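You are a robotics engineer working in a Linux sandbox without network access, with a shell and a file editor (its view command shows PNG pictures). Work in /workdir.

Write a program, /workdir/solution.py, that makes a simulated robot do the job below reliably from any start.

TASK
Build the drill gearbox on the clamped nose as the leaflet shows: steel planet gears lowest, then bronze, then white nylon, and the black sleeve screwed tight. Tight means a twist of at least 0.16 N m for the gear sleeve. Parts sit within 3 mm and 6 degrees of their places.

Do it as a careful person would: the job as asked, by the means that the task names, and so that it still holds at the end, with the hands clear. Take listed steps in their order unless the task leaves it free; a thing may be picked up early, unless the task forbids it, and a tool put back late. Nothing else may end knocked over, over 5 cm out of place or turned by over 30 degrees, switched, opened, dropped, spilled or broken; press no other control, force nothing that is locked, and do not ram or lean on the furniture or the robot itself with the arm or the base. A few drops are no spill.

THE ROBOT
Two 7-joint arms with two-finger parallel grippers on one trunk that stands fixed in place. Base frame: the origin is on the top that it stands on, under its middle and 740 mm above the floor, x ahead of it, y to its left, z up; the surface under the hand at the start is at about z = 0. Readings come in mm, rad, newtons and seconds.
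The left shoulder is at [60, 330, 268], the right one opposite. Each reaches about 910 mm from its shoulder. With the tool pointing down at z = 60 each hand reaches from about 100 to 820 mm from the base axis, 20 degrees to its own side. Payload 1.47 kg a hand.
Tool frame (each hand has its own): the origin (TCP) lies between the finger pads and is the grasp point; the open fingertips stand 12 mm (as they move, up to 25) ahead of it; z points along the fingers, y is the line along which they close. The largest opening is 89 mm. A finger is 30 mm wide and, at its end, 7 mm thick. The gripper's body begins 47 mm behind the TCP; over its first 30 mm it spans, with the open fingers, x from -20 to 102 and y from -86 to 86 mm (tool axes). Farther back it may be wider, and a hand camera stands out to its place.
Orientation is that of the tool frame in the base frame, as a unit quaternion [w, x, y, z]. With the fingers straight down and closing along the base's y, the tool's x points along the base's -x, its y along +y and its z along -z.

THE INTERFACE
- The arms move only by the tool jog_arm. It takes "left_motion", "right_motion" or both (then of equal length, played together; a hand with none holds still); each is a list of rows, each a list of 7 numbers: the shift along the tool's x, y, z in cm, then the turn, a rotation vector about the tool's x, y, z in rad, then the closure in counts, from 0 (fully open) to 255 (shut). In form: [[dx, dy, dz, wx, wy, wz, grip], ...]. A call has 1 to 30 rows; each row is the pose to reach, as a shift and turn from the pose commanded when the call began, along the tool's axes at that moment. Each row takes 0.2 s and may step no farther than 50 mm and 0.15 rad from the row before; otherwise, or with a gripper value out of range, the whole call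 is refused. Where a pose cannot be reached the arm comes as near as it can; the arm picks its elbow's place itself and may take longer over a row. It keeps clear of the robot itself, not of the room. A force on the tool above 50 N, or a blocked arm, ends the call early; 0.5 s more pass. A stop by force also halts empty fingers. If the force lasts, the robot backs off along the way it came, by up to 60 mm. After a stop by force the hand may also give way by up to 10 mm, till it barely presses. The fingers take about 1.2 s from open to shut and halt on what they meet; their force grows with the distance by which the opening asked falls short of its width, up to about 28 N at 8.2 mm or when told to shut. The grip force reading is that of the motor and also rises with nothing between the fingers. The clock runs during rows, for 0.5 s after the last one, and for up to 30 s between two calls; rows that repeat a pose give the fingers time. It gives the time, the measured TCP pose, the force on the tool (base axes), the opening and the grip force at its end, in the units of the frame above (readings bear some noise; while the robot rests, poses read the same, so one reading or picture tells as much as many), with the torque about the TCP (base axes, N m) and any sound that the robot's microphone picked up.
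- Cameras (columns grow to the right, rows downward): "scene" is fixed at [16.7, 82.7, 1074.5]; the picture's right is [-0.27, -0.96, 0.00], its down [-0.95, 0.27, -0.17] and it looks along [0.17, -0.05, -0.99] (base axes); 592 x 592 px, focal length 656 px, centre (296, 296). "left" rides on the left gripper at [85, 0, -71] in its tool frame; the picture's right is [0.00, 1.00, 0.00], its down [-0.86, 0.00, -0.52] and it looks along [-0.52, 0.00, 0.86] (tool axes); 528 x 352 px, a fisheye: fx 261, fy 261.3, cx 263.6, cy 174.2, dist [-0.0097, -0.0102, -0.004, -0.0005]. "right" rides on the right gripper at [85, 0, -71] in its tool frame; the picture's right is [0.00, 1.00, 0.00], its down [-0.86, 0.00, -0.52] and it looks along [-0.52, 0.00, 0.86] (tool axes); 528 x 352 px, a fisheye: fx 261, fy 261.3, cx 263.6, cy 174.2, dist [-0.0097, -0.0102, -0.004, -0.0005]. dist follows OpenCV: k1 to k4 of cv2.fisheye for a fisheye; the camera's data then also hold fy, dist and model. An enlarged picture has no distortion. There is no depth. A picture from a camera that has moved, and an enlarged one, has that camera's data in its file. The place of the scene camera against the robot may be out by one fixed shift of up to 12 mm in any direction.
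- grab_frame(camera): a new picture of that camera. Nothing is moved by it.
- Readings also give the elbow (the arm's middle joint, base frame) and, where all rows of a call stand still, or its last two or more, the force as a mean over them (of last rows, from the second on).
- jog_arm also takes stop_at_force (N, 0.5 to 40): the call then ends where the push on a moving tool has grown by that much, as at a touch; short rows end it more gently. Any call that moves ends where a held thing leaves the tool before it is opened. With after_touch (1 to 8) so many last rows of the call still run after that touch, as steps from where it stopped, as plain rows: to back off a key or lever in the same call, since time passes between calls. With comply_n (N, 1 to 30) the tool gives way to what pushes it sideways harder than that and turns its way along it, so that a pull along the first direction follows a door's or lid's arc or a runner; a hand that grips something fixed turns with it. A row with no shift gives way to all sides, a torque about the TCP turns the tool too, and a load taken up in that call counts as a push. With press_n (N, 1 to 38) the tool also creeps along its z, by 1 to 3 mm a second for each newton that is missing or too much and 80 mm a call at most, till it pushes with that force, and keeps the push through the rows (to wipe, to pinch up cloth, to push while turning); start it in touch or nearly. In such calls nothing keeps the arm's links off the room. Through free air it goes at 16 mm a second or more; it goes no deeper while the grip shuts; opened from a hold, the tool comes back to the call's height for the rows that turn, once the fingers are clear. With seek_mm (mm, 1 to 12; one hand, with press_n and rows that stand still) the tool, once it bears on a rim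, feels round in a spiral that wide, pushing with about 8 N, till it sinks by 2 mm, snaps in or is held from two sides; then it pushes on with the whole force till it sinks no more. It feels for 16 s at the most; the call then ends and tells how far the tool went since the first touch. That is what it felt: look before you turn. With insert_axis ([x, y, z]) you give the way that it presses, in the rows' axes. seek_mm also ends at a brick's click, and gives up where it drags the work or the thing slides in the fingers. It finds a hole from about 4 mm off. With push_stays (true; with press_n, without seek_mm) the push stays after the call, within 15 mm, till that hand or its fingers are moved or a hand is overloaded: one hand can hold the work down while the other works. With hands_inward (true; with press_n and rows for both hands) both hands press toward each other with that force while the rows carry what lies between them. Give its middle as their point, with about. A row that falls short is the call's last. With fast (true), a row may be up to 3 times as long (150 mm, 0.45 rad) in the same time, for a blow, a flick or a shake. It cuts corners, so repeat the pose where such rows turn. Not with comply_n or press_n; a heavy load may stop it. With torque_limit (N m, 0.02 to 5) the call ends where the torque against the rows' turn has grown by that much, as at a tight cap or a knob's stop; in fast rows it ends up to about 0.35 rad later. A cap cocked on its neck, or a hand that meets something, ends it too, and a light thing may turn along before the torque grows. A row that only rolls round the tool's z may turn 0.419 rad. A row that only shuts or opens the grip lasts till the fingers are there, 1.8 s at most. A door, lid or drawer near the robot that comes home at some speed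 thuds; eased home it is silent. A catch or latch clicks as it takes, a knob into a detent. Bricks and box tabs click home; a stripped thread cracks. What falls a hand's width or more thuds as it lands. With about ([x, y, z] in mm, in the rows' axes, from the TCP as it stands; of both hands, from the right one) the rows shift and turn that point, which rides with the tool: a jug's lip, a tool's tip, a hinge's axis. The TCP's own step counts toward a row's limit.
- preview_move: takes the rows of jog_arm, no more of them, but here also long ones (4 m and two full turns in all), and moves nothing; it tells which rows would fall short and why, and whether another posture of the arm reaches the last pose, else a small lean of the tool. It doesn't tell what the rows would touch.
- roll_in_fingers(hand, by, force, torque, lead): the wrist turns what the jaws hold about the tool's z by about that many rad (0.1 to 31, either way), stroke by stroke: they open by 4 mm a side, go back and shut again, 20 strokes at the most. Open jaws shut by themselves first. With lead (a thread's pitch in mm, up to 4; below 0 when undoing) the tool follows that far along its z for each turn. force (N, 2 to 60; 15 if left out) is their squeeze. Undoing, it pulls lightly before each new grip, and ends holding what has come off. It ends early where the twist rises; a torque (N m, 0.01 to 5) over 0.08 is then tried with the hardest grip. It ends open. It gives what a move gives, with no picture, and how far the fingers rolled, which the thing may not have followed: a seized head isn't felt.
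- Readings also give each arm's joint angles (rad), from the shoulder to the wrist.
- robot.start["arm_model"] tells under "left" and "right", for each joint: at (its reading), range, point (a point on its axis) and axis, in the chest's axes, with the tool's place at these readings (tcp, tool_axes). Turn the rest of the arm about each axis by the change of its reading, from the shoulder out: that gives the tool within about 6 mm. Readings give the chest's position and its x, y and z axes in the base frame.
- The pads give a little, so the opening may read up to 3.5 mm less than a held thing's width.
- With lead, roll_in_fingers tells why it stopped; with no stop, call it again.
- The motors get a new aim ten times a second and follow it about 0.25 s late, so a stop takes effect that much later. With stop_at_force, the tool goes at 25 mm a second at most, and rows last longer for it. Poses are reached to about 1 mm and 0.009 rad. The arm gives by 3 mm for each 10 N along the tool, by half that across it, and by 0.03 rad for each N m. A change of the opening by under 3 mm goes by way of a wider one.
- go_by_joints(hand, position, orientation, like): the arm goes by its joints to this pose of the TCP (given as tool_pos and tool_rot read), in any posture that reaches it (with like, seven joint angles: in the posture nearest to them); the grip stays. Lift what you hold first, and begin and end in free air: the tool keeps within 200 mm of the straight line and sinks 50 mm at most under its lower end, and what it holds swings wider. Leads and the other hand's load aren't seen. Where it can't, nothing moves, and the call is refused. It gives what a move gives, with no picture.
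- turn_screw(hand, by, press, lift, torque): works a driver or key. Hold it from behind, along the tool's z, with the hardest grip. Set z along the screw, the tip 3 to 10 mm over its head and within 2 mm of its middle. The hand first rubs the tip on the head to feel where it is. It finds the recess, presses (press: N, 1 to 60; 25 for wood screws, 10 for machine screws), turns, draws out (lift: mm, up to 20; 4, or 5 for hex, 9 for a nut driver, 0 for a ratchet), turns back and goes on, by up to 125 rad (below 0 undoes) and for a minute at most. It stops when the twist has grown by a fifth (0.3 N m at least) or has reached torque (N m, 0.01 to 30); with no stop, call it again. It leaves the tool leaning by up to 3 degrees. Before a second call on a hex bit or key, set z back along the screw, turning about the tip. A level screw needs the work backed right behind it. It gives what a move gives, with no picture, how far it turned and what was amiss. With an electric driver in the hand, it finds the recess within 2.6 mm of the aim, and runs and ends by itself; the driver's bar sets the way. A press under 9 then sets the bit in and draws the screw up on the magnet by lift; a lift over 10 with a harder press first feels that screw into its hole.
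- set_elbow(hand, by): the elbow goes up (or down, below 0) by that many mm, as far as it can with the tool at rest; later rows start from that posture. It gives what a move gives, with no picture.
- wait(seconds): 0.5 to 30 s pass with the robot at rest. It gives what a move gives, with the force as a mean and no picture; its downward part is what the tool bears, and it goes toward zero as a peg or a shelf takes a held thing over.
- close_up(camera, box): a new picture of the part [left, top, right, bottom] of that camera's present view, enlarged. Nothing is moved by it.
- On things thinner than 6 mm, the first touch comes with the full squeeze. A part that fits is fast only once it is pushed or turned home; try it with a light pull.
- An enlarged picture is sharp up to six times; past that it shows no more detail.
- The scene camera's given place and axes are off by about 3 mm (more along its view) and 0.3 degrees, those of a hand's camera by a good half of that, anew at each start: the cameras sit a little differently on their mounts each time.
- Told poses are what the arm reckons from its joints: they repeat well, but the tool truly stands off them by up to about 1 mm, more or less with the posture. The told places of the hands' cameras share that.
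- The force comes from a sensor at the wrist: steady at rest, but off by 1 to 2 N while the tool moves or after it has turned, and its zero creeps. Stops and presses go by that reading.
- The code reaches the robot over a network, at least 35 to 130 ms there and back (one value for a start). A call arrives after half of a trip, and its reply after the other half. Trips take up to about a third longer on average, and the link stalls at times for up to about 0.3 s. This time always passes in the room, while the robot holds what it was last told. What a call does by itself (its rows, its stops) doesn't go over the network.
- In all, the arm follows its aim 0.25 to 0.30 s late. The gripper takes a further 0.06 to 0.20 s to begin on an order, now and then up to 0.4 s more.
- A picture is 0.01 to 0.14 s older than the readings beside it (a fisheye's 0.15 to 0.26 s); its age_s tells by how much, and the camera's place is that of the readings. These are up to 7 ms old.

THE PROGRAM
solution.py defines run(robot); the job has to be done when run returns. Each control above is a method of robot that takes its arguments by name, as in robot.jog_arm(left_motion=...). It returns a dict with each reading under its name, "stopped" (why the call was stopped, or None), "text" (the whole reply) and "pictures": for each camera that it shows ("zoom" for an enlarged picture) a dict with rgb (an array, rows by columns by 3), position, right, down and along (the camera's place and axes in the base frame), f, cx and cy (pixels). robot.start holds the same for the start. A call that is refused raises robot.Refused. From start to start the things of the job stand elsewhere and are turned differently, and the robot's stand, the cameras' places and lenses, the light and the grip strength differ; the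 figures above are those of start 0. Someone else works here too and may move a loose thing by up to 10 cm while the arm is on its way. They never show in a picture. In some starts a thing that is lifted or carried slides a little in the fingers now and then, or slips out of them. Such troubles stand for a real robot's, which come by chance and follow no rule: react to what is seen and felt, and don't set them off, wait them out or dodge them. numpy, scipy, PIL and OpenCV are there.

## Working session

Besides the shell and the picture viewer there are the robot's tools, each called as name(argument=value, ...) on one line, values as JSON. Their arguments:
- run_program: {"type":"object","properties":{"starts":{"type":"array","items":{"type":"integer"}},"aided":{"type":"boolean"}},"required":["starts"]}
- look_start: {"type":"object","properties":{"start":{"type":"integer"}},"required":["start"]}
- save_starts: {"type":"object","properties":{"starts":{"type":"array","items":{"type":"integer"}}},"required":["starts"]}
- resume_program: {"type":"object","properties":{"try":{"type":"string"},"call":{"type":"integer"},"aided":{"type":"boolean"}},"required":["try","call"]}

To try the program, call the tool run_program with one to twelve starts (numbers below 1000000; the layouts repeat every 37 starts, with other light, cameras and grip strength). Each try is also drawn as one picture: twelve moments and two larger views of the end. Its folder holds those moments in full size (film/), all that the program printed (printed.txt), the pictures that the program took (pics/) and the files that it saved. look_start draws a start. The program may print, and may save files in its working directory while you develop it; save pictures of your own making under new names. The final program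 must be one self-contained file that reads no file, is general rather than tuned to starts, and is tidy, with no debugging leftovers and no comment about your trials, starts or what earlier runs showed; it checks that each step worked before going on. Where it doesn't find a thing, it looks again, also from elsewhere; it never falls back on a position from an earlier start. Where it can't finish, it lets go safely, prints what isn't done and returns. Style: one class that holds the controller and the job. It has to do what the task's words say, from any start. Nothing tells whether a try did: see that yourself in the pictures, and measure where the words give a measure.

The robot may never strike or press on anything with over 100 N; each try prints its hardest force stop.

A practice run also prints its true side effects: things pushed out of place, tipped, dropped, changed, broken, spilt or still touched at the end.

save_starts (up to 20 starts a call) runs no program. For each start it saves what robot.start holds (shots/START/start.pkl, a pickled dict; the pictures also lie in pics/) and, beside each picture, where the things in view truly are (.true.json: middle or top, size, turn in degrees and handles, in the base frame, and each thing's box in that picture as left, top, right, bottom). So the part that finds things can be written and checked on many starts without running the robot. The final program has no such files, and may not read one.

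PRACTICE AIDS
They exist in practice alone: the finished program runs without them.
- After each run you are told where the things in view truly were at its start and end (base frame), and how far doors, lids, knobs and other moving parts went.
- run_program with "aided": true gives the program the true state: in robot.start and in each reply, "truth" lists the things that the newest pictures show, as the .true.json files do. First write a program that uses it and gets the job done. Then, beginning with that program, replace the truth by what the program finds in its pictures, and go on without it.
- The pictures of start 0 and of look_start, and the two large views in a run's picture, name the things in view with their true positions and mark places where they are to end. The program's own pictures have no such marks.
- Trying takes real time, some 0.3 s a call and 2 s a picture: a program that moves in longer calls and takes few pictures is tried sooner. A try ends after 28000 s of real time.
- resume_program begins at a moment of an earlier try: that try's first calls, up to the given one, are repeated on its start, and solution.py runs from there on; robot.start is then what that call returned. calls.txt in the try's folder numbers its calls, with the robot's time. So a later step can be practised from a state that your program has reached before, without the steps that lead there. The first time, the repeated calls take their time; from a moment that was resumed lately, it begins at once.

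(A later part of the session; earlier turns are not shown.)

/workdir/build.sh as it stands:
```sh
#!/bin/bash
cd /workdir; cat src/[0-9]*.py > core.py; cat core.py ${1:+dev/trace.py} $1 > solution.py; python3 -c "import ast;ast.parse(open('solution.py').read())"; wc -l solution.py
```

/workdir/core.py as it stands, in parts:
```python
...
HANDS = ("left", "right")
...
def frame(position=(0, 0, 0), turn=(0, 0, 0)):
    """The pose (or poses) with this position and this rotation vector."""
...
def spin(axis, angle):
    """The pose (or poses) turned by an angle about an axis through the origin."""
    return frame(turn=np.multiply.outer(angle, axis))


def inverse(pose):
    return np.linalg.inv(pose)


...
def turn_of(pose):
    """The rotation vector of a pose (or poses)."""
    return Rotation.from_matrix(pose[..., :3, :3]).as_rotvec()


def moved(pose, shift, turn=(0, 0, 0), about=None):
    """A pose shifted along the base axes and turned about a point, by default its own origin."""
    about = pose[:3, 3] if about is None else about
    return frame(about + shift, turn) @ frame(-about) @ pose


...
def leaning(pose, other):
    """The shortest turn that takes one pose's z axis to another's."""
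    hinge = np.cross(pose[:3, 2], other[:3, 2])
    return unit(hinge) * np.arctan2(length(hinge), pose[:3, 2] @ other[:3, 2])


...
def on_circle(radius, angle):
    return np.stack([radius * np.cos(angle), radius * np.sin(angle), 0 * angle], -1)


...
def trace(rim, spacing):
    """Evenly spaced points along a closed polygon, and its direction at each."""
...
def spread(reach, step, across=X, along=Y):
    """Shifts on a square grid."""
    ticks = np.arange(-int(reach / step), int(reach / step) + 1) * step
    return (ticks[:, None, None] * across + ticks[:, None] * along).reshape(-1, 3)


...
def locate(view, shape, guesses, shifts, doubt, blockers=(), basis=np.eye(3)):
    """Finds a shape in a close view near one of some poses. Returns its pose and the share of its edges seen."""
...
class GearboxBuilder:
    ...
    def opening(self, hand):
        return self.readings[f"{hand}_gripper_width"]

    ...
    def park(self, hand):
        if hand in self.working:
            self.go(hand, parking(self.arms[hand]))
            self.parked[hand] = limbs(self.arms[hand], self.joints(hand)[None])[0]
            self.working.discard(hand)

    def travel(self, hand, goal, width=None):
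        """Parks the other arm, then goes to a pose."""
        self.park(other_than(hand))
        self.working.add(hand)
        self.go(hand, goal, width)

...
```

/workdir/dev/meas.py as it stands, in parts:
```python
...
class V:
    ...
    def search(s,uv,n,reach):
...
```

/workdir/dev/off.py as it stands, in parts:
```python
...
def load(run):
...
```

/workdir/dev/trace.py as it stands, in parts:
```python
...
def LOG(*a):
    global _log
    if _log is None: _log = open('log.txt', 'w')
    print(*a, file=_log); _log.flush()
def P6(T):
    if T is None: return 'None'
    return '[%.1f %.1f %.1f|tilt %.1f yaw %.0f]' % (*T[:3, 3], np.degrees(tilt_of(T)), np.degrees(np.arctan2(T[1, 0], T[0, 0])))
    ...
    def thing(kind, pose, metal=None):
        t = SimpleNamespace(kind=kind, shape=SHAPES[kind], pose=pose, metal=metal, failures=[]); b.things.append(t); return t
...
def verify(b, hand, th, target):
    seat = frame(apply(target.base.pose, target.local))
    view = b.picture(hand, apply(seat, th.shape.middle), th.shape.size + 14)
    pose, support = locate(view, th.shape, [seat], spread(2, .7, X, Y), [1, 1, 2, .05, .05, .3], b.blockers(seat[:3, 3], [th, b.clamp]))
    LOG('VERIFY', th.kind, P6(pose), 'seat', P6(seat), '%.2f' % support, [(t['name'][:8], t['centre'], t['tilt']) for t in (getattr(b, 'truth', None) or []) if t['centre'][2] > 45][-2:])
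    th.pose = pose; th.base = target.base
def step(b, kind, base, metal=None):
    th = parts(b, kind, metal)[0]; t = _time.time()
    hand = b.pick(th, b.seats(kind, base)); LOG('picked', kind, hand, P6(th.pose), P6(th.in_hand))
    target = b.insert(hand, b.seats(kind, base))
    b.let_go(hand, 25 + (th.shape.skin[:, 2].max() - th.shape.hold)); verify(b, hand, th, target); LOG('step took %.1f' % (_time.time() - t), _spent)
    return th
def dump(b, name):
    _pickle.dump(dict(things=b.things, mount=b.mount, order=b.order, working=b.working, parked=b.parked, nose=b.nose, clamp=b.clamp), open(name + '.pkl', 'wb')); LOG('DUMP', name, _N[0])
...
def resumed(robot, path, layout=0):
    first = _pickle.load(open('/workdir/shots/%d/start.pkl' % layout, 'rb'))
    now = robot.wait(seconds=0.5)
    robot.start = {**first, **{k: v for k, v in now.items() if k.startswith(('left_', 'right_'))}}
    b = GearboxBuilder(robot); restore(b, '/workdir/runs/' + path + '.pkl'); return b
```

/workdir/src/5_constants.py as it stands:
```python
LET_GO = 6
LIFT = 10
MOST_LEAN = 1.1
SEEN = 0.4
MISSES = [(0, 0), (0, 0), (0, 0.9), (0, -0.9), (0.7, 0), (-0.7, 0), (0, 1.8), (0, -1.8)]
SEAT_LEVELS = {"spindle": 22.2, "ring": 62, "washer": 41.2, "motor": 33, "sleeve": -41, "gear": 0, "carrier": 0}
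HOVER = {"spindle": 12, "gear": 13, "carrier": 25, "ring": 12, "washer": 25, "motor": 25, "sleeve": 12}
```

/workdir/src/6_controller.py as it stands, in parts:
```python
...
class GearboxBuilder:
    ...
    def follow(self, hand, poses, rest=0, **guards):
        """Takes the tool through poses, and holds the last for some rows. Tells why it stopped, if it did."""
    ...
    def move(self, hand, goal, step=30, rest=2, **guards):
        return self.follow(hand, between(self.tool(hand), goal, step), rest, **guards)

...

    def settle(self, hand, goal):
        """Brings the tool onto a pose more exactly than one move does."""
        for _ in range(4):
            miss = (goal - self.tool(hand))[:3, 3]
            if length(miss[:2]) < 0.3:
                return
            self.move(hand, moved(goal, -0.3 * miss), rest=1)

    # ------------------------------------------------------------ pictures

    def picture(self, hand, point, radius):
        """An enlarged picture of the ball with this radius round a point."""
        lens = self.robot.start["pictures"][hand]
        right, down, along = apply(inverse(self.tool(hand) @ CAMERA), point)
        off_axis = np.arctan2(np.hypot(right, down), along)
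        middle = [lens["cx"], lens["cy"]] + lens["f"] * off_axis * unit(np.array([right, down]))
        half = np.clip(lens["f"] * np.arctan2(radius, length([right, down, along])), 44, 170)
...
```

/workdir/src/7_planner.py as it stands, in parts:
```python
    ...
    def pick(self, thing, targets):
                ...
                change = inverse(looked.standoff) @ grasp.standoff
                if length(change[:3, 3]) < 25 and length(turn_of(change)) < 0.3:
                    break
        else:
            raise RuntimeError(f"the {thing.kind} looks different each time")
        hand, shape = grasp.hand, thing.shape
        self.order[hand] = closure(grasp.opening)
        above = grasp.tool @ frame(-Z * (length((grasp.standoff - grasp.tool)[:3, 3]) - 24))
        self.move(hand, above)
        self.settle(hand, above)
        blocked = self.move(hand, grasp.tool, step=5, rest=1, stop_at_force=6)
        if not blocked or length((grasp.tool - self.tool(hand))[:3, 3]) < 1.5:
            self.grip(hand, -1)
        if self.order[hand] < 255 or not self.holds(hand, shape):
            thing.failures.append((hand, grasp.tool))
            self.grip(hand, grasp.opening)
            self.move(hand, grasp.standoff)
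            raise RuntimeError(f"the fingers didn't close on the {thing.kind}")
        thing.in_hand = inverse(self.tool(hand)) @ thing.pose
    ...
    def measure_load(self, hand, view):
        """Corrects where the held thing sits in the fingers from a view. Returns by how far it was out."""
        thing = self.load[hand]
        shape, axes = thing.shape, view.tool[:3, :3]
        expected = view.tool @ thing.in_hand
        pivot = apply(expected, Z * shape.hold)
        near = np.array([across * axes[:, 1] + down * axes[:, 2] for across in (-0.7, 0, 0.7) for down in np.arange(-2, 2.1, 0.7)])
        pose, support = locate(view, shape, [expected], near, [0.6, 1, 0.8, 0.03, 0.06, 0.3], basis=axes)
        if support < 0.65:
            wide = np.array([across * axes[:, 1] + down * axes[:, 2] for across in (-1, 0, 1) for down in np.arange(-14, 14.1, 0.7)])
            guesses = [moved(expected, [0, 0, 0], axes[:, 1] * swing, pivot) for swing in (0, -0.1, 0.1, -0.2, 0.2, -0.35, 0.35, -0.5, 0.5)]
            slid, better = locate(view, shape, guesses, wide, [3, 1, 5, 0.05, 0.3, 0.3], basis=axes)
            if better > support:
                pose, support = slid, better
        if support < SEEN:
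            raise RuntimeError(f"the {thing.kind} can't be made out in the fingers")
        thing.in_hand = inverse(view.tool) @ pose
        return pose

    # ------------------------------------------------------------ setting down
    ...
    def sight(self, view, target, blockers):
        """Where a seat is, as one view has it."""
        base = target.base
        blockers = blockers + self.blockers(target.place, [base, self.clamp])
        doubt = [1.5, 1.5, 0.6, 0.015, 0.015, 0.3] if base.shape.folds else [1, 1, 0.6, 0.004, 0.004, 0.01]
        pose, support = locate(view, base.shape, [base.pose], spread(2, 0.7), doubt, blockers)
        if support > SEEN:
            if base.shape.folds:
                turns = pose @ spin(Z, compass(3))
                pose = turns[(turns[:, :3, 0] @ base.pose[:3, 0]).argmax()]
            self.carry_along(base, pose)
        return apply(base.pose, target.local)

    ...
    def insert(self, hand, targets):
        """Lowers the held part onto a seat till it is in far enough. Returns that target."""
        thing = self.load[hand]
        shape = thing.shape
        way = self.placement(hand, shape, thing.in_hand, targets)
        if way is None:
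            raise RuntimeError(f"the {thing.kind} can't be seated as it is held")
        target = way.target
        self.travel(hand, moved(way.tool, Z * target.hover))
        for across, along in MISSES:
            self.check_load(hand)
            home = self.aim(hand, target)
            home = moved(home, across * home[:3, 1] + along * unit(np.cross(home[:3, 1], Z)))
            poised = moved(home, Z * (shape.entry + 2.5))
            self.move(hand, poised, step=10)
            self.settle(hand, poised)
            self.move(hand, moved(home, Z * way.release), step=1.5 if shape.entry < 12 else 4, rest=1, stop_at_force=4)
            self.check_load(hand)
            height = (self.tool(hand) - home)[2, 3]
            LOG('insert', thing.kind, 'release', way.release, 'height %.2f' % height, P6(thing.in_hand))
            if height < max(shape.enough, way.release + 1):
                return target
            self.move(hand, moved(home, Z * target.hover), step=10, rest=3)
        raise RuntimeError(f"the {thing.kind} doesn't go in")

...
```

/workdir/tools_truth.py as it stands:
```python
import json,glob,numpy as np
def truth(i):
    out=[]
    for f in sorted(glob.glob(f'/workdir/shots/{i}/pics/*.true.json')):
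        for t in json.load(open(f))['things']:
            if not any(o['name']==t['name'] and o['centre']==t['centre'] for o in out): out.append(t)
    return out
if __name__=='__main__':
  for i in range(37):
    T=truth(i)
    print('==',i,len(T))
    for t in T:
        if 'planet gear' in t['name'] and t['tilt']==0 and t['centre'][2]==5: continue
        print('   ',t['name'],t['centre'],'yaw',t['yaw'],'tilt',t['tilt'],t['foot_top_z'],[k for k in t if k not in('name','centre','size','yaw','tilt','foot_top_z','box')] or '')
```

```bash
cd /workdir
python3 - <<'EOF'
import re
p='src/6_controller.py'; s=open(p).read()
i=s.index('    def settle'); j=s.index('    # ------------------------------------------------------------ pictures')
s=s[:i]+s[j:]
open(p,'w').write(s)
p='src/7_planner.py'; s=open(p).read()
s=s.replace('''        self.move(hand, above)
        self.settle(hand, above)
''','''        self.move(hand, above, rest=1)
''')
s=s.replace('''            self.move(hand, poised, step=10)
            self.settle(hand, poised)
            self.move(hand, moved(home, Z * way.release), step=1.5 if shape.entry < 12 else 4, rest=1, stop_at_force=4)
''','''            self.move(hand, poised, step=10, rest=1)
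            self.move(hand, moved(home, Z * way.release), step=1.5 if shape.entry < 12 else 3, rest=1, stop_at_force=12)
''')
s=s.replace('''        near = np.array([across * axes[:, 1] + down * axes[:, 2] for across in (-0.7, 0, 0.7) for down in np.arange(-2, 2.1, 0.7)])
        pose, support = locate(view, shape, [expected], near, [0.6, 1, 0.8, 0.03, 0.06, 0.3], basis=axes)
''','''        near = spread(3, 0.6, axes[:, 0], axes[:, 1])
        pose, support = locate(view, shape, [expected], near, [2, 2, 0.3, 0.03, 0.06, 0.3], basis=axes)
''')
s=s.replace('''        doubt = [1.5, 1.5, 0.6, 0.015, 0.015, 0.3] if base.shape.folds else [1, 1, 0.6, 0.004, 0.004, 0.01]
        pose, support = locate(view, base.shape, [base.pose], spread(2, 0.7), doubt, blockers)
        if support > SEEN:
''','''        pose, support = locate(view, base.shape, [base.pose], spread(3, 0.7), [1.5, 1.5, 0.1, 0.003, 0.003, 0.3], blockers)
        LOG('sight', base.kind, P6(pose), '%.2f' % support)
        if support > SEEN:
            pose = moved(pose, Z * (base.pose - pose)[2, 3], leaning(pose, frame()))
''')
s=s.replace('''        thing.in_hand = inverse(view.tool) @ pose
''','''        thing.in_hand = inverse(view.tool) @ pose
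        LOG('held', thing.kind, P6(thing.in_hand), '%.2f' % support)
''')
open(p,'w').write(s)
p='src/5_constants.py'; s=open(p).read()
s=s.replace('"spindle": 22.2','"spindle": 22.6')
open(p,'w').write(s)
p='dev/trace.py'; s=open(p).read()
s=s.replace("    th.pose = pose; th.base = target.base\n","    th.pose = moved(pose, Z * (seat - pose)[2, 3], leaning(pose, frame())); th.base = target.base\n")
s=s.replace("[1, 1, 2, .05, .05, .3]","[2, 2, 2, .05, .05, .3]")
open(p,'w').write(s)
EOF
cat > dev/e11.py <<'EOF'
def run(robot):
    b=resumed(robot,'015_start0/s3')
    base=[t for t in b.things if t.kind=='carrier' and hasattr(t,'base')][0]
    base.pose=moved(base.pose,Z*(67-base.pose[2,3]),leaning(base.pose,frame()))
    for k in range(3): step(b,'gear',base,'bronze')
    dump(b,'s4')
    base=step(b,'carrier',base); dump(b,'s5')
    for k in range(3): step(b,'gear',base,'nylon')
    dump(b,'s6')
EOF
./build.sh dev/e11.py
```

```text
1087 solution.py
```

resume_program(try="015_start0", call=128, aided=true)

```text
start 0: the program crashed; ended at 348 s after 47 calls; force stops 0; side effects: none; picture: runs/019_start0/film.png
truly, at the start (base frame, mm): output spindle middle [169.0, 143.0, 27.0], turned -38.0 degrees; steel planet gear middle [290.0, 186.0, 5.0], turned 80.0 degrees; steel planet gear middle [284.0, 111.0, 5.0], turned 76.0 degrees; steel planet gear middle [324.0, 166.0, 5.0], turned -68.0 degrees; planet carrier middle [179.0, -118.0, 11.0], turned 151.0 degrees; bronze planet gear middle [253.0, 144.0, 5.0], turned 51.0 degrees; bronze planet gear middle [214.0, 80.0, 5.0], turned 100.0 degrees; bronze planet gear middle [111.0, 160.0, 5.0], turned -148.0 degrees; planet carrier middle [111.0, -200.0, 11.0], turned 17.0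 degrees; nylon planet gear middle [354.0, 219.0, 5.0], turned -40.0 degrees; nylon planet gear middle [257.0, 280.0, 5.0], turned 151.0 degrees; nylon planet gear middle [183.0, 145.0, 5.0], turned -143.0 degrees; ring gear middle [133.0, 57.0, 22.0], turned 5.0 degrees; thrust washer middle [276.0, -169.0, 27.0], turned 87.0 degrees; drill motor middle [387.0, -67.0, 38.0], turned -49.0 degrees; gear sleeve middle [43.0, 201.0, 29.0], turned 110.0 degrees
truly, at the end (base frame, mm): steel planet gear middle [207.0, -18.0, 71.0], turned 51.0 degrees; steel planet gear middle [228.0, -9.0, 71.0], turned -161.0 degrees; planet carrier middle [219.0, -19.0, 78.0], turned 165.0 degrees; bronze planet gear middle [228.0, -9.0, 84.0], turned -26.0 degrees; bronze planet gear middle [206.0, -15.0, 84.0], turned -127.0 degrees; bronze planet gear middle [222.0, -31.0, 84.0], turned -129.0 degrees; planet carrier middle [111.0, -200.0, 11.0], turned 17.0 degrees; nylon planet gear middle [354.0, 219.0, 5.0], turned -40.0 degrees; nylon planet gear middle [257.0, 280.0, 5.0], turned 151.0 degrees; nylon planet gear middle [183.0, 145.0, 5.0], turned -143.0 degrees; ring gear middle [133.0, 57.0, 22.0], turned 5.0 degrees; thrust washer middle [276.0, -169.0, 27.0], turned 87.0 degrees; drill motor middle [387.0, -67.0, 38.0], turned -49.0 degrees; gear sleeve middle [43.0, 201.0, 29.0], turned 110.0 degrees; wooden parts board middle [275.0, -209.0, 28.0], turned -93.0 degrees; thumb nut middle [200.0, -596.0, 139.0], turned -90.0 degrees
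Traceback (most recent call last):
  File "solution.py", line 1085, in run
    base=step(b,'carrier',base); dump(b,'s5')
  File "solution.py", line 1065, in step
    hand = b.pick(th, b.seats(kind, base)); LOG('picked', kind, hand, P6(th.pose), P6(th.in_hand))
  File "solution.py", line 864, in pick
    self.travel(grasp.hand, grasp.standoff, grasp.opening)
    ~~~~~~~~~~~^^^^^^^^^^^^^^^^^^^^^^^^^^^^^^^^^^^^^^^^^^^
  File "solution.py", line 669, in travel
    self.go(hand, goal, width)
    ~~~~~~~^^^^^^^^^^^^^^^^^^^
  File "solution.py", line 657, in go
    raise RuntimeError("the arm falls short")
RuntimeError: the arm falls short
```

```bash
cd /workdir && d=$(ls -d runs/* | tail -1); grep -vE "^  #" $d/log.txt | cut -c1-200; grep -E "stopped" $d/log.txt | cut -c1-200
```

```text
picked gear left [252.5 143.5 0.2|tilt 0.0 yaw 58] [-0.1 -0.0 28.9|tilt 179.8 yaw -118]
held gear [-0.0 0.1 28.6|tilt 179.8 yaw -136] 0.90
sight carrier [219.7 -19.9 67.1|tilt 0.1 yaw 45] 0.54
insert gear release 2.5 height 2.55 [-0.0 0.1 28.6|tilt 179.8 yaw -136]
VERIFY gear [228.4 -10.9 80.6|tilt 0.2 yaw 2] seat [229.0 -10.6 79.5|tilt 0.0 yaw 0] 0.95 [('planet c', [220.0, -20.0, 78.0], 0), ('bronze p', [229.0, -10.0, 84.0], 0)]
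step took 15.3 {'jog_arm': 11.84752607345581, 'close_up': 1.981330394744873}
picked gear left [214.1 79.1 0.4|tilt 0.0 yaw 107] [6.3 -0.0 28.4|tilt 179.7 yaw 118]
held gear [6.0 0.7 28.4|tilt 179.4 yaw 118] 0.84
sight carrier [219.5 -20.6 67.1|tilt 0.2 yaw 46] 0.74
insert gear release 2.5 height 2.56 [6.0 0.7 28.4|tilt 179.4 yaw 118]
VERIFY gear [207.1 -17.0 80.4|tilt 0.2 yaw 0] seat [206.8 -17.3 79.5|tilt 0.0 yaw 0] 0.97 [('bronze p', [229.0, -10.0, 84.0], 0), ('bronze p', [207.0, -17.0, 84.0], 0)]
step took 18.7 {'jog_arm': 24.04161787033081, 'close_up': 4.057887315750122}
picked gear right [110.5 161.1 0.2|tilt 0.0 yaw -141] [5.8 -0.0 29.6|tilt 180.0 yaw -129]
held gear [5.8 -0.2 29.4|tilt 179.9 yaw -129] 0.82
sight carrier [218.4 -18.2 67.1|tilt 0.3 yaw 46] 0.54
insert gear release 2.5 height 3.01 [5.8 -0.2 29.4|tilt 179.9 yaw -129]
VERIFY gear [221.7 -30.1 80.0|tilt 0.1 yaw 18] seat [222.0 -30.8 79.5|tilt 0.0 yaw 0] 0.94 [('bronze p', [206.0, -15.0, 84.0], 0), ('bronze p', [222.0, -31.0, 84.0], 0)]
step took 25.7 {'jog_arm': 41.9575469493866, 'close_up': 6.164011001586914}
DUMP s4 41
```

```bash
cd /workdir && d=$(ls -d runs/* | tail -1); tail -8 $d/log.txt | cut -c1-700; grep -h -o '"name": "[^"]*"' shots/*/pics/*.true.json | sort | uniq -c
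```

```text
VERIFY gear [221.7 -30.1 80.0|tilt 0.1 yaw 18] seat [222.0 -30.8 79.5|tilt 0.0 yaw 0] 0.94 [('bronze p', [206.0, -15.0, 84.0], 0), ('bronze p', [222.0, -31.0, 84.0], 0)]
step took 25.7 {'jog_arm': 41.9575469493866, 'close_up': 6.164011001586914}
DUMP s4 41
  #42 jog_ r n29 2.9s [286.5 -647.1 327.8|tilt 0.2 yaw -54] F [-0.2, 0.0, -0.3] Tz 0.02 w 20.0 0.0 q3 -0.47 
  #43 jog_ l n30 4.0s [162.2 -176.5 107.6|tilt 0.3 yaw -69] F [-0.1, -0.2, 0.4] Tz 0.0 w 46.6 0.1 q3 0.61 ['left hand out of reach, approached as far as the arm can: row 28 (row 28: the arm would meet the other arm; short by 35.0 mm and 0.052 rad)']
  #44 jog_ l n3 0.5s [162.7 -176.1 107.6|tilt 0.3 yaw -69] F [-0.3, -0.1, -0.2] Tz 0.0 w 46.6 0.0 q3 0.61 
  #45 jog_ l n5 0.8s [162.6 -176.2 107.4|tilt 0.3 yaw -69] F [-0.3, 0.2, -0.2] Tz 0.0 w 46.6 0.1 q3 0.61 
  #46 jog_ l n5 0.8s [162.7 -175.8 107.6|tilt 0.2 yaw -69] F [-0.1, 0.2, -0.3] Tz 0.0 w 46.6 0.2 q3 0.61 
    333 "name": "bronze planet gear"
    111 "name": "drill motor"
    111 "name": "gear sleeve"
    333 "name": "nylon planet gear"
    111 "name": "output spindle"
    222 "name": "planet carrier"
    111 "name": "ring gear"
    333 "name": "steel planet gear"
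    111 "name": "thrust washer"
```

```bash
cd /workdir && cat > dev/e12.py <<'EOF'
import re
def pv(b,hand,poses):
    steps=inverse(b.commanded[hand])@np.array(poses)
    rows=np.column_stack([steps[:,:3,3]/10,turn_of(steps),np.full(len(steps),b.order[hand])])
    t=_time.time()
    try: r=b.robot.preview_move(**{hand+'_motion':rows.tolist()})
    except b.robot.Refused as e: return 'REFUSED '+str(e)
    return '%.1fs '%(_time.time()-t)+r['text']+str([k for k in r])
def run(robot):
    b=GearboxBuilder(robot)
    for h in HANDS: b.park(h)
    down=lambda p,yaw: frame(p)@spin(Z,yaw)@spin(X,np.pi)
    b.travel('left',down([300,-100,200],-1.2),47)
    base=np.array([60,-330,0.])
    for phi in (0,30,60,90):
        for rel in (180,90,0):
            d=on_circle(1,np.radians(phi)); yaw=np.radians(phi+rel)
            LOG(phi,rel,pv(b,'left',[down(base+d*300+Z*30,yaw),down(base+d*60+Z*30,yaw)]))
    LOG(pv(b,'left',[down(base+on_circle(r,1.)+Z*30,-1.2) for r in (300,250,200,150,100,300,100)]))
EOF
./build.sh dev/e12.py
```

```text
1097 solution.py
```

run_program(starts=[0], aided=true)

```text
start 0: the program ran to its end; ended at 22 s after 17 calls; force stops 0; side effects: none; picture: runs/020_start0/film.png
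truly, at the start (base frame, mm): output spindle middle [169.0, 143.0, 27.0], turned -38.0 degrees; steel planet gear middle [290.0, 186.0, 5.0], turned 80.0 degrees; steel planet gear middle [284.0, 111.0, 5.0], turned 76.0 degrees; steel planet gear middle [324.0, 166.0, 5.0], turned -68.0 degrees; planet carrier middle [179.0, -118.0, 11.0], turned 151.0 degrees; bronze planet gear middle [253.0, 144.0, 5.0], turned 51.0 degrees; bronze planet gear middle [214.0, 80.0, 5.0], turned 100.0 degrees; bronze planet gear middle [111.0, 160.0, 5.0], turned -148.0 degrees; planet carrier middle [111.0, -200.0, 11.0], turned 17.0 degrees; nylon planet gear middle [354.0, 219.0, 5.0], turned -40.0 degrees; nylon planet gear middle [257.0, 280.0, 5.0], turned 151.0 degrees; nylon planet gear middle [183.0, 145.0, 5.0], turned -143.0 degrees; ring gear middle [133.0, 57.0, 22.0], turned 5.0 degrees; thrust washer middle [276.0, -169.0, 27.0], turned 87.0 degrees; drill motor middle [387.0, -67.0, 38.0], turned -49.0 degrees; gear sleeve middle [43.0, 201.0, 29.0], turned 110.0 degrees
truly, at the end (base frame, mm): output spindle middle [169.0, 143.0, 27.0], turned -38.0 degrees; steel planet gear middle [290.0, 186.0, 5.0], turned 80.0 degrees; steel planet gear middle [284.0, 111.0, 5.0], turned 76.0 degrees; steel planet gear middle [324.0, 166.0, 5.0], turned -68.0 degrees; planet carrier middle [179.0, -118.0, 11.0], turned 151.0 degrees; bronze planet gear middle [253.0, 144.0, 5.0], turned 51.0 degrees; bronze planet gear middle [214.0, 80.0, 5.0], turned 100.0 degrees; bronze planet gear middle [111.0, 160.0, 5.0], turned -148.0 degrees; planet carrier middle [111.0, -200.0, 11.0], turned 17.0 degrees; nylon planet gear middle [354.0, 219.0, 5.0], turned -40.0 degrees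; nylon planet gear middle [257.0, 280.0, 5.0], turned 151.0 degrees; nylon planet gear middle [183.0, 145.0, 5.0], turned -143.0 degrees; ring gear middle [133.0, 57.0, 22.0], turned 5.0 degrees; thrust washer middle [276.0, -169.0, 27.0], turned 87.0 degrees; drill motor middle [387.0, -67.0, 38.0], turned -49.0 degrees; gear sleeve middle [43.0, 201.0, 29.0], turned 110.0 degrees
```

```bash
cd /workdir && d=$(ls -d runs/* | tail -1); cut -c1-500 $d/log.txt
```

```text
  #1 jog_ l n23 1.9s [287.0 647.1 328.4|tilt 0.0 yaw 55] F [1.3, -0.4, 0.7] Tz 0.01 w 88.8 0.0 q3 -0.18 
  #2 jog_ r n30 2.7s [378.6 -592.8 326.1|tilt 0.7 yaw -18] F [-0.3, -0.5, -0.1] Tz 0.07 w 88.8 0.0 q3 -0.44 
  #3 jog_ r n9 1.1s [287.0 -646.9 328.2|tilt 0.1 yaw -55] F [0.0, -0.2, 0.0] Tz 0.06 w 88.8 0.0 q3 -0.52 
  #4 jog_ l n29 2.3s [299.9 -99.8 199.7|tilt 0.3 yaw -68] F [1.1, -0.5, 0.5] Tz 0.01 w 47.4 0.0 q3 0.84 
0 180 0.6s left hand would fall short: row 2 (row 2: the arm would meet the robot's body; short by 123.0 mm and 0.0 rad; no clear posture reaches the last pose from here)['stopped', 'text', 'left hand would fall short', 'truth', 'pictures']
0 90 0.5s left hand would fall short: row 2 (row 2: the arm would meet the robot's body; short by 98.0 mm and 0.0 rad; no clear posture reaches the last pose from here)['stopped', 'text', 'left hand would fall short', 'truth', 'pictures']
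0 0 0.4s left hand would fall short: row 2 (row 2: the arm would meet the other arm; short by 72.0 mm and 0.0 rad; no clear posture reaches the last pose from here)['stopped', 'text', 'left hand would fall short', 'truth', 'pictures']
30 180 0.4s left hand would fall short: row 2 (row 2: the arm would meet the robot's body; short by 119.0 mm and 0.0 rad; no clear posture reaches the last pose from here)['stopped', 'text', 'left hand would fall short', 'truth', 'pictures']
30 90 0.6s left hand would fall short: row 2 (row 2: the arm would meet the robot's body; short by 96.0 mm and 0.0 rad; no clear posture reaches the last pose from here)['stopped', 'text', 'left hand would fall short', 'truth', 'pictures']
30 0 0.4s left hand would fall short: row 2 (row 2: the arm would meet the other arm; short by 81.0 mm and 0.0 rad; no clear posture reaches the last pose from here)['stopped', 'text', 'left hand would fall short', 'truth', 'pictures']
60 180 0.3s left hand would fall short: row 2 (row 2: the arm would meet the other arm; short by 114.0 mm and 0.0 rad; no clear posture reaches the last pose from here)['stopped', 'text', 'left hand would fall short', 'truth', 'pictures']
60 90 0.5s left hand would fall short: row 2 (row 2: the arm would meet the other arm; short by 113.0 mm and 0.0 rad; no clear posture reaches the last pose from here)['stopped', 'text', 'left hand would fall short', 'truth', 'pictures']
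60 0 0.5s left hand would fall short: row 2 (row 2: the arm would meet the other arm; short by 113.0 mm and 0.0 rad; no clear posture reaches the last pose from here)['stopped', 'text', 'left hand would fall short', 'truth', 'pictures']
90 180 0.4s left hand would fall short: row 1, 2 (row 1: the arm would meet the robot's body; short by 30.0 mm and 0.035 rad; no clear posture reaches the last pose from here)['stopped', 'text', 'left hand would fall short', 'truth', 'pictures']
90 90 0.4s left hand would fall short: row 1, 2 (row 1: the arm would meet the robot's body; short by 15.0 mm and 0.087 rad; no clear posture reaches the last pose from here)['stopped', 'text', 'left hand would fall short', 'truth', 'pictures']
90 0 0.5s left hand would fall short: row 1, 2 (row 1: the arm would meet the robot's body; short by 40.0 mm and 0.384 rad; no clear posture reaches the last pose from here)['stopped', 'text', 'left hand would fall short', 'truth', 'pictures']
0.6s left hand would fall short: row 4, 5, 6, 7 (row 4: the arm would meet the other arm; short by 20.0 mm and 0.0 rad; no clear posture reaches the last pose from here)['stopped', 'text', 'left hand would fall short', 'truth', 'pictures']
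```

```bash
cd /workdir && python3 - <<'EOF'
from tools_truth import truth
import numpy as np,pickle
for i in range(37):
    st=pickle.load(open(f'shots/{i}/start.pkl','rb'))
    out=[]
    for t in truth(i):
        c=np.array(t['centre'][:2])
        for nm,b,lim in (('L',st['arm_model']['left']['point'][0][:2],150),('R',st['arm_model']['right']['point'][0][:2],150),('M',[0,0],135)):
            d=c-np.array(b)-(np.array(st['chest position'][:2]) if nm!='M' else 0)
            if np.hypot(*d)<lim: out.append('%s %s r%d a%d t%d'%(t['name'].split()[0 if 'planet g' in t['name'] else -1][:7],nm,np.hypot(*d),np.degrees(np.arctan2(d[1],d[0])),t['tilt']))
    if out: print(i,'; '.join(out))
EOF
cat > dev/e12.py <<'EOF'
import re
def pv(b,hand,poses):
    steps=inverse(b.commanded[hand])@np.array(poses)
    rows=np.column_stack([steps[:,:3,3]/10,turn_of(steps),np.full(len(steps),b.order[hand])])
    try: t=b.robot.preview_move(**{hand+'_motion':rows.tolist()})['text']
    except b.robot.Refused as e: return 0,0,'REFUSED '+str(e)
    m=re.search(r'\(row (\d+): (.*?); short by ([\d.]+) mm and ([\d.]+) rad',t)
    return (int(m[1]),float(m[3]),m[2][-14:]+' %s'%m[4]) if m else (0,0,t[:40])
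def run(robot):
    b=GearboxBuilder(robot); data=[]
    for h in HANDS: b.park(h)
    pose=lambda p,phi,lean,rel: frame(p)@spin(Z,np.radians(phi))@spin(Y,np.radians(lean))@spin(Z,np.radians(rel))@spin(X,np.pi)
    def probe(tag,hand,base,phi,lean,rel,z,r0=260,r1=40):
        d=on_circle(1,np.radians(phi)); a,c=pose(base+d*r0+Z*z,phi,lean,rel),pose(base+d*r1+Z*z,phi,lean,rel)
        row,short,why=pv(b,hand,[a,c])
        LOG(tag,hand[0],'w%d'%b.opening(hand),'phi',phi,'lean',lean,'rel',rel,'z',z,'->',('r=%d'%(r1+short)) if row==2 else 'row%d %d'%(row,short),why)
        if row==2: data.append((tag,hand,b.opening(hand),pose(base+d*(r1+short)+Z*z,phi,lean,rel),why,dict(b.readings,pictures=0,truth=0)))
    R,L,M=np.array([60,-330,0.]),np.array([60,330,0.]),np.zeros(3)
    for w in (23,47):
        b.travel('left',pose([300,-150,200],0,0,0),w)
        for phi in (0,60):
            for lean,rel in ((0,0),(20,0),(35,0),(50,0),(20,90),(35,90),(50,90),(35,-90)):
                probe('other','left',R,phi,lean,rel,26)
        for phi in (0,45,90):
            for lean,rel in ((0,0),(0,90),(20,0),(35,0),(50,0),(35,90)):
                probe('mast','left',M,phi,lean,rel,26,r0=230 if phi<90 else 170,r1=20)
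        b.travel('left',pose([400,330,200],0,0,0),w)
        for lean,rel in ((0,0),(20,0),(35,0),(50,0),(60,0),(20,90),(35,90),(50,90),(35,-90)):
            probe('own','left',L,0,lean,rel,26,r0=300)
    b.travel('left',pose([300,-150,200],0,0,0),47)
    for phi in (-20,20,60):
        for z in (80,150,220):
            for rel in (0,90,180): probe('high','left',R,phi,0,rel,z,r0=290)
    _pickle.dump(data,open('probe.pkl','wb'))
EOF
./build.sh dev/e12.py
```

```text
0 carrier R r139 a68 t0; sleeve L r130 a-97 t0
1 carrier R r127 a21 t32
2 steel R r115 a110 t0; steel M r118 a9 t0; motor R r135 a-54 t96
3 carrier M r128 a-9 t0; bronze L r119 a-49 t0; bronze L r138 a13 t0
4 spindle R r135 a39 t0; steel M r117 a15 t0
5 steel M r115 a18 t0; carrier M r128 a-30 t1; sleeve M r115 a75 t0
6 steel M r123 a25 t0; nylon M r98 a-29 t0; gear L r103 a-74 t0
7 carrier M r105 a-29 t0; gear L r144 a30 t0
8 bronze M r112 a50 t0; nylon M r134 a-31 t0
9 steel M r132 a-11 t0; nylon M r117 a8 t0
10 steel L r91 a-71 t0
11 steel M r127 a7 t0
12 carrier M r132 a23 t0; nylon M r122 a57 t0; sleeve L r132 a-101 t0
13 bronze M r114 a-44 t0; bronze M r112 a-66 t0
14 bronze R r77 a76 t0; carrier R r102 a-64 t0; nylon R r141 a6 t0; motor R r137 a72 t0
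15 spindle M r113 a-11 t0; steel L r127 a-59 t0; steel L r144 a-20 t0; bronze L r124 a-79 t0
16 bronze M r101 a-66 t0; nylon M r74 a-38 t0
17 bronze M r84 a122 t0; carrier R r123 a36 t180; sleeve M r133 a43 t0
18 steel M r103 a38 t0; motor M r109 a-4 t0
19 bronze L r135 a2 t0; nylon L r98 a-62 t0; nylon M r119 a9 t0
20 bronze M r95 a-9 t0; bronze R r85 a35 t0
21 bronze M r96 a-84 t0; nylon M r120 a49 t0
22 spindle R r118 a12 t0; steel M r90 a8 t0; steel M r77 a-25 t0; nylon L r108 a-86 t0; motor M r134 a-33 t96
23 spindle R r105 a51 t0; bronze M r84 a-24 t0
24 steel M r110 a15 t0; motor R r134 a77 t0
25 spindle M r112 a-11 t0
26 steel M r80 a11 t0; carrier R r130 a26 t180
27 bronze L r93 a-23 t0; nylon L r148 a-51 t0; gear M r108 a7 t0
28 steel M r125 a-55 t0; carrier R r121 a47 t0; bronze M r74 a60 t0; motor M r111 a11 t96
29 carrier R r98 a65 t0; bronze L r112 a-74 t0
30 spindle R r142 a13 t0; steel R r99 a50 t0; bronze M r108 a-88 t0; carrier R r130 a75 t0; nylon M r117 a20 t0
31 steel M r125 a57 t0; nylon M r103 a-2 t0
32 bronze L r140 a-51 t0; nylon L r143 a-80 t0; nylon L r118 a-22 t0
33 bronze L r120 a-71 t0; bronze M r131 a69 t0; nylon L r139 a-60 t0
34 spindle M r115 a11 t0; steel L r126 a-54 t0; nylon M r133 a-24 t0
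35 steel L r122 a-91 t0; nylon M r92 a40 t0
36 spindle R r132 a53 t72; steel R r135 a84 t0; bronze L r134 a-67 t0
1112 solution.py
```

run_program(starts=[0], aided=true)

```text
start 0: the program ran to its end; ended at 47 s after 122 calls; force stops 0; side effects: none; picture: runs/021_start0/film.png
truly, at the start (base frame, mm): output spindle middle [169.0, 143.0, 27.0], turned -38.0 degrees; steel planet gear middle [290.0, 186.0, 5.0], turned 80.0 degrees; steel planet gear middle [284.0, 111.0, 5.0], turned 76.0 degrees; steel planet gear middle [324.0, 166.0, 5.0], turned -68.0 degrees; planet carrier middle [179.0, -118.0, 11.0], turned 151.0 degrees; bronze planet gear middle [253.0, 144.0, 5.0], turned 51.0 degrees; bronze planet gear middle [214.0, 80.0, 5.0], turned 100.0 degrees; bronze planet gear middle [111.0, 160.0, 5.0], turned -148.0 degrees; planet carrier middle [111.0, -200.0, 11.0], turned 17.0 degrees; nylon planet gear middle [354.0, 219.0, 5.0], turned -40.0 degrees; nylon planet gear middle [257.0, 280.0, 5.0], turned 151.0 degrees; nylon planet gear middle [183.0, 145.0, 5.0], turned -143.0 degrees; ring gear middle [133.0, 57.0, 22.0], turned 5.0 degrees; thrust washer middle [276.0, -169.0, 27.0], turned 87.0 degrees; drill motor middle [387.0, -67.0, 38.0], turned -49.0 degrees; gear sleeve middle [43.0, 201.0, 29.0], turned 110.0 degrees
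truly, at the end (base frame, mm): output spindle middle [169.0, 143.0, 27.0], turned -38.0 degrees; steel planet gear middle [290.0, 186.0, 5.0], turned 80.0 degrees; steel planet gear middle [284.0, 111.0, 5.0], turned 76.0 degrees; steel planet gear middle [324.0, 166.0, 5.0], turned -68.0 degrees; planet carrier middle [179.0, -118.0, 11.0], turned 151.0 degrees; bronze planet gear middle [253.0, 144.0, 5.0], turned 51.0 degrees; bronze planet gear middle [214.0, 80.0, 5.0], turned 100.0 degrees; bronze planet gear middle [111.0, 160.0, 5.0], turned -148.0 degrees; planet carrier middle [111.0, -200.0, 11.0], turned 17.0 degrees; nylon planet gear middle [354.0, 219.0, 5.0], turned -40.0 degrees; nylon planet gear middle [257.0, 280.0, 5.0], turned 151.0 degrees; nylon planet gear middle [183.0, 145.0, 5.0], turned -143.0 degrees; ring gear middle [133.0, 57.0, 22.0], turned 5.0 degrees; thrust washer middle [276.0, -169.0, 27.0], turned 87.0 degrees; drill motor middle [387.0, -67.0, 38.0], turned -49.0 degrees; gear sleeve middle [43.0, 201.0, 29.0], turned 110.0 degrees
```

```bash
cd /workdir && d=$(ls -d runs/* | tail -1); grep -v '^  #' $d/log.txt | cut -c1-100 | sed 's/ robot.s body/ B/; s/the other arm/OA/; s/ 0.0$//' | paste - - 
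```

```text
other l w23 phi 0 lean 0 rel 0 z 26 -> r=131  OA	other l w23 phi 0 lean 20 rel 0 z 26 -> row1 24 m is stretched 0.035
other l w23 phi 0 lean 35 rel 0 z 26 -> row1 55 m is stretched 0.14	other l w23 phi 0 lean 50 rel 0 z 26 -> row1 78 m is stretched 0.262
other l w23 phi 0 lean 20 rel 90 z 26 -> row1 34 m is stretched 0.209	other l w23 phi 0 lean 35 rel 90 z 26 -> row1 84 m is stretched 0.559
other l w23 phi 0 lean 50 rel 90 z 26 -> row1 121 m is stretched 0.838	other l w23 phi 0 lean 35 rel -90 z 26 -> row1 41 m is stretched 0.262
other l w23 phi 60 lean 0 rel 0 z 26 -> r=172  OA	other l w23 phi 60 lean 20 rel 0 z 26 -> r=92  OA
other l w23 phi 60 lean 35 rel 0 z 26 -> r=90 e B	other l w23 phi 60 lean 50 rel 0 z 26 -> r=91 e B
other l w23 phi 60 lean 20 rel 90 z 26 -> r=139 e B	other l w23 phi 60 lean 35 rel 90 z 26 -> r=102 e B
other l w23 phi 60 lean 50 rel 90 z 26 -> r=105 e B	other l w23 phi 60 lean 35 rel -90 z 26 -> r=102 e B
mast l w23 phi 0 lean 0 rel 0 z 26 -> r=73 e B	mast l w23 phi 0 lean 0 rel 90 z 26 -> r=97 e B
mast l w23 phi 0 lean 20 rel 0 z 26 -> r=69 e B	mast l w23 phi 0 lean 35 rel 0 z 26 -> r=70 e B
mast l w23 phi 0 lean 50 rel 0 z 26 -> r=74 e B	mast l w23 phi 0 lean 35 rel 90 z 26 -> r=84 e B
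mast l w23 phi 45 lean 0 rel 0 z 26 -> r=74 e B	mast l w23 phi 45 lean 0 rel 90 z 26 -> row1 14 e B 0.087
mast l w23 phi 45 lean 20 rel 0 z 26 -> row1 24 e B 0.052	mast l w23 phi 45 lean 35 rel 0 z 26 -> r=70 e B
mast l w23 phi 45 lean 50 rel 0 z 26 -> r=74 e B	mast l w23 phi 45 lean 35 rel 90 z 26 -> r=196 e B
mast l w23 phi 90 lean 0 rel 0 z 26 -> row1 63 e B 0.209	mast l w23 phi 90 lean 0 rel 90 z 26 -> row1 131 e B 0.873
mast l w23 phi 90 lean 20 rel 0 z 26 -> row1 133 e B 0.454	mast l w23 phi 90 lean 35 rel 0 z 26 -> row1 166 e B 0.593
mast l w23 phi 90 lean 50 rel 0 z 26 -> row1 204 e B 0.768	mast l w23 phi 90 lean 35 rel 90 z 26 -> row1 165 e B 1.1
own l w23 phi 0 lean 0 rel 0 z 26 -> r=181  the shoulder)	own l w23 phi 0 lean 20 rel 0 z 26 -> r=98 e B
own l w23 phi 0 lean 35 rel 0 z 26 -> r=97 e B	own l w23 phi 0 lean 50 rel 0 z 26 -> r=100 e B
own l w23 phi 0 lean 60 rel 0 z 26 -> r=102 e B	own l w23 phi 0 lean 20 rel 90 z 26 -> r=129 e B
own l w23 phi 0 lean 35 rel 90 z 26 -> r=112 e B	own l w23 phi 0 lean 50 rel 90 z 26 -> r=114 e B
own l w23 phi 0 lean 35 rel -90 z 26 -> r=112 e B	other l w47 phi 0 lean 0 rel 0 z 26 -> r=132  OA
other l w47 phi 0 lean 20 rel 0 z 26 -> row1 25 m is stretched 0.035	other l w47 phi 0 lean 35 rel 0 z 26 -> row1 55 m is stretched 0.14
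other l w47 phi 0 lean 50 rel 0 z 26 -> row1 79 m is stretched 0.262	other l w47 phi 0 lean 20 rel 90 z 26 -> row1 32 m is stretched 0.192
other l w47 phi 0 lean 35 rel 90 z 26 -> row1 85 m is stretched 0.559	other l w47 phi 0 lean 50 rel 90 z 26 -> row1 121 m is stretched 0.838
other l w47 phi 0 lean 35 rel -90 z 26 -> row1 41 m is stretched 0.262	other l w47 phi 60 lean 0 rel 0 z 26 -> r=172  OA
other l w47 phi 60 lean 20 rel 0 z 26 -> r=92  OA	other l w47 phi 60 lean 35 rel 0 z 26 -> r=88 e B
other l w47 phi 60 lean 50 rel 0 z 26 -> r=91 e B	other l w47 phi 60 lean 20 rel 90 z 26 -> r=139 e B
other l w47 phi 60 lean 35 rel 90 z 26 -> r=116 e B	other l w47 phi 60 lean 50 rel 90 z 26 -> r=113 e B
other l w47 phi 60 lean 35 rel -90 z 26 -> r=116 e B	mast l w47 phi 0 lean 0 rel 0 z 26 -> r=73 e B
mast l w47 phi 0 lean 0 rel 90 z 26 -> r=107 e B	mast l w47 phi 0 lean 20 rel 0 z 26 -> r=63 e B
mast l w47 phi 0 lean 35 rel 0 z 26 -> r=66 e B	mast l w47 phi 0 lean 50 rel 0 z 26 -> r=70 e B
mast l w47 phi 0 lean 35 rel 90 z 26 -> r=95 e B	mast l w47 phi 45 lean 0 rel 0 z 26 -> r=74 e B
mast l w47 phi 45 lean 0 rel 90 z 26 -> row1 15 e B 0.087	mast l w47 phi 45 lean 20 rel 0 z 26 -> row1 19 e B 0.035
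mast l w47 phi 45 lean 35 rel 0 z 26 -> r=66 e B	mast l w47 phi 45 lean 50 rel 0 z 26 -> r=70 e B
mast l w47 phi 45 lean 35 rel 90 z 26 -> r=196 e B	mast l w47 phi 90 lean 0 rel 0 z 26 -> row1 62 e B 0.209
mast l w47 phi 90 lean 0 rel 90 z 26 -> row1 131 e B 0.873	mast l w47 phi 90 lean 20 rel 0 z 26 -> row1 133 e B 0.454
mast l w47 phi 90 lean 35 rel 0 z 26 -> row1 166 e B 0.593	mast l w47 phi 90 lean 50 rel 0 z 26 -> row1 204 e B 0.768
mast l w47 phi 90 lean 35 rel 90 z 26 -> row1 177 e B 1.169	own l w47 phi 0 lean 0 rel 0 z 26 -> r=181  the shoulder)
own l w47 phi 0 lean 20 rel 0 z 26 -> r=98 e B	own l w47 phi 0 lean 35 rel 0 z 26 -> r=94 e B
own l w47 phi 0 lean 50 rel 0 z 26 -> r=95 e B	own l w47 phi 0 lean 60 rel 0 z 26 -> r=100 e B
own l w47 phi 0 lean 20 rel 90 z 26 -> r=133 e B	own l w47 phi 0 lean 35 rel 90 z 26 -> r=125 e B
own l w47 phi 0 lean 50 rel 90 z 26 -> r=123 e B	own l w47 phi 0 lean 35 rel -90 z 26 -> r=125 e B
high l w47 phi -20 lean 0 rel 0 z 80 -> row1 100 m is stretched 0.122	high l w47 phi -20 lean 0 rel 90 z 80 -> row1 100 m is stretched 0.401
high l w47 phi -20 lean 0 rel 180 z 80 -> row1 98  the shoulder) 0.89	high l w47 phi -20 lean 0 rel 0 z 150 -> row1 103 m is stretched 0.122
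high l w47 phi -20 lean 0 rel 90 z 150 -> row1 103 m is stretched 0.436	high l w47 phi -20 lean 0 rel 180 z 150 -> row1 103 m is stretched 1.012
high l w47 phi -20 lean 0 rel 0 z 220 -> row1 115 m is stretched 0.14	high l w47 phi -20 lean 0 rel 90 z 220 -> row1 114 m is stretched 0.489
high l w47 phi -20 lean 0 rel 180 z 220 -> row1 114 m is stretched 1.117	high l w47 phi 20 lean 0 rel 0 z 80 -> r=127  OA
high l w47 phi 20 lean 0 rel 90 z 80 -> r=160  OA	high l w47 phi 20 lean 0 rel 180 z 80 -> r=181 e B
high l w47 phi 20 lean 0 rel 0 z 150 -> r=146  OA	high l w47 phi 20 lean 0 rel 90 z 150 -> r=143  OA
high l w47 phi 20 lean 0 rel 180 z 150 -> r=188  OA	high l w47 phi 20 lean 0 rel 0 z 220 -> r=134  OA
high l w47 phi 20 lean 0 rel 90 z 220 -> r=160  OA	high l w47 phi 20 lean 0 rel 180 z 220 -> r=184  OA
high l w47 phi 60 lean 0 rel 0 z 80 -> r=173  OA	high l w47 phi 60 lean 0 rel 90 z 80 -> row1 5 e B 0.087
high l w47 phi 60 lean 0 rel 180 z 80 -> r=173  OA	high l w47 phi 60 lean 0 rel 0 z 150 -> r=193  OA
high l w47 phi 60 lean 0 rel 90 z 150 -> row1 3 e B 0.052	high l w47 phi 60 lean 0 rel 180 z 150 -> r=238  OA
high l w47 phi 60 lean 0 rel 0 z 220 -> r=192  OA	high l w47 phi 60 lean 0 rel 90 z 220 -> r=290 e B 0.035
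high l w47 phi 60 lean 0 rel 180 z 220 -> r=243  OA	
```

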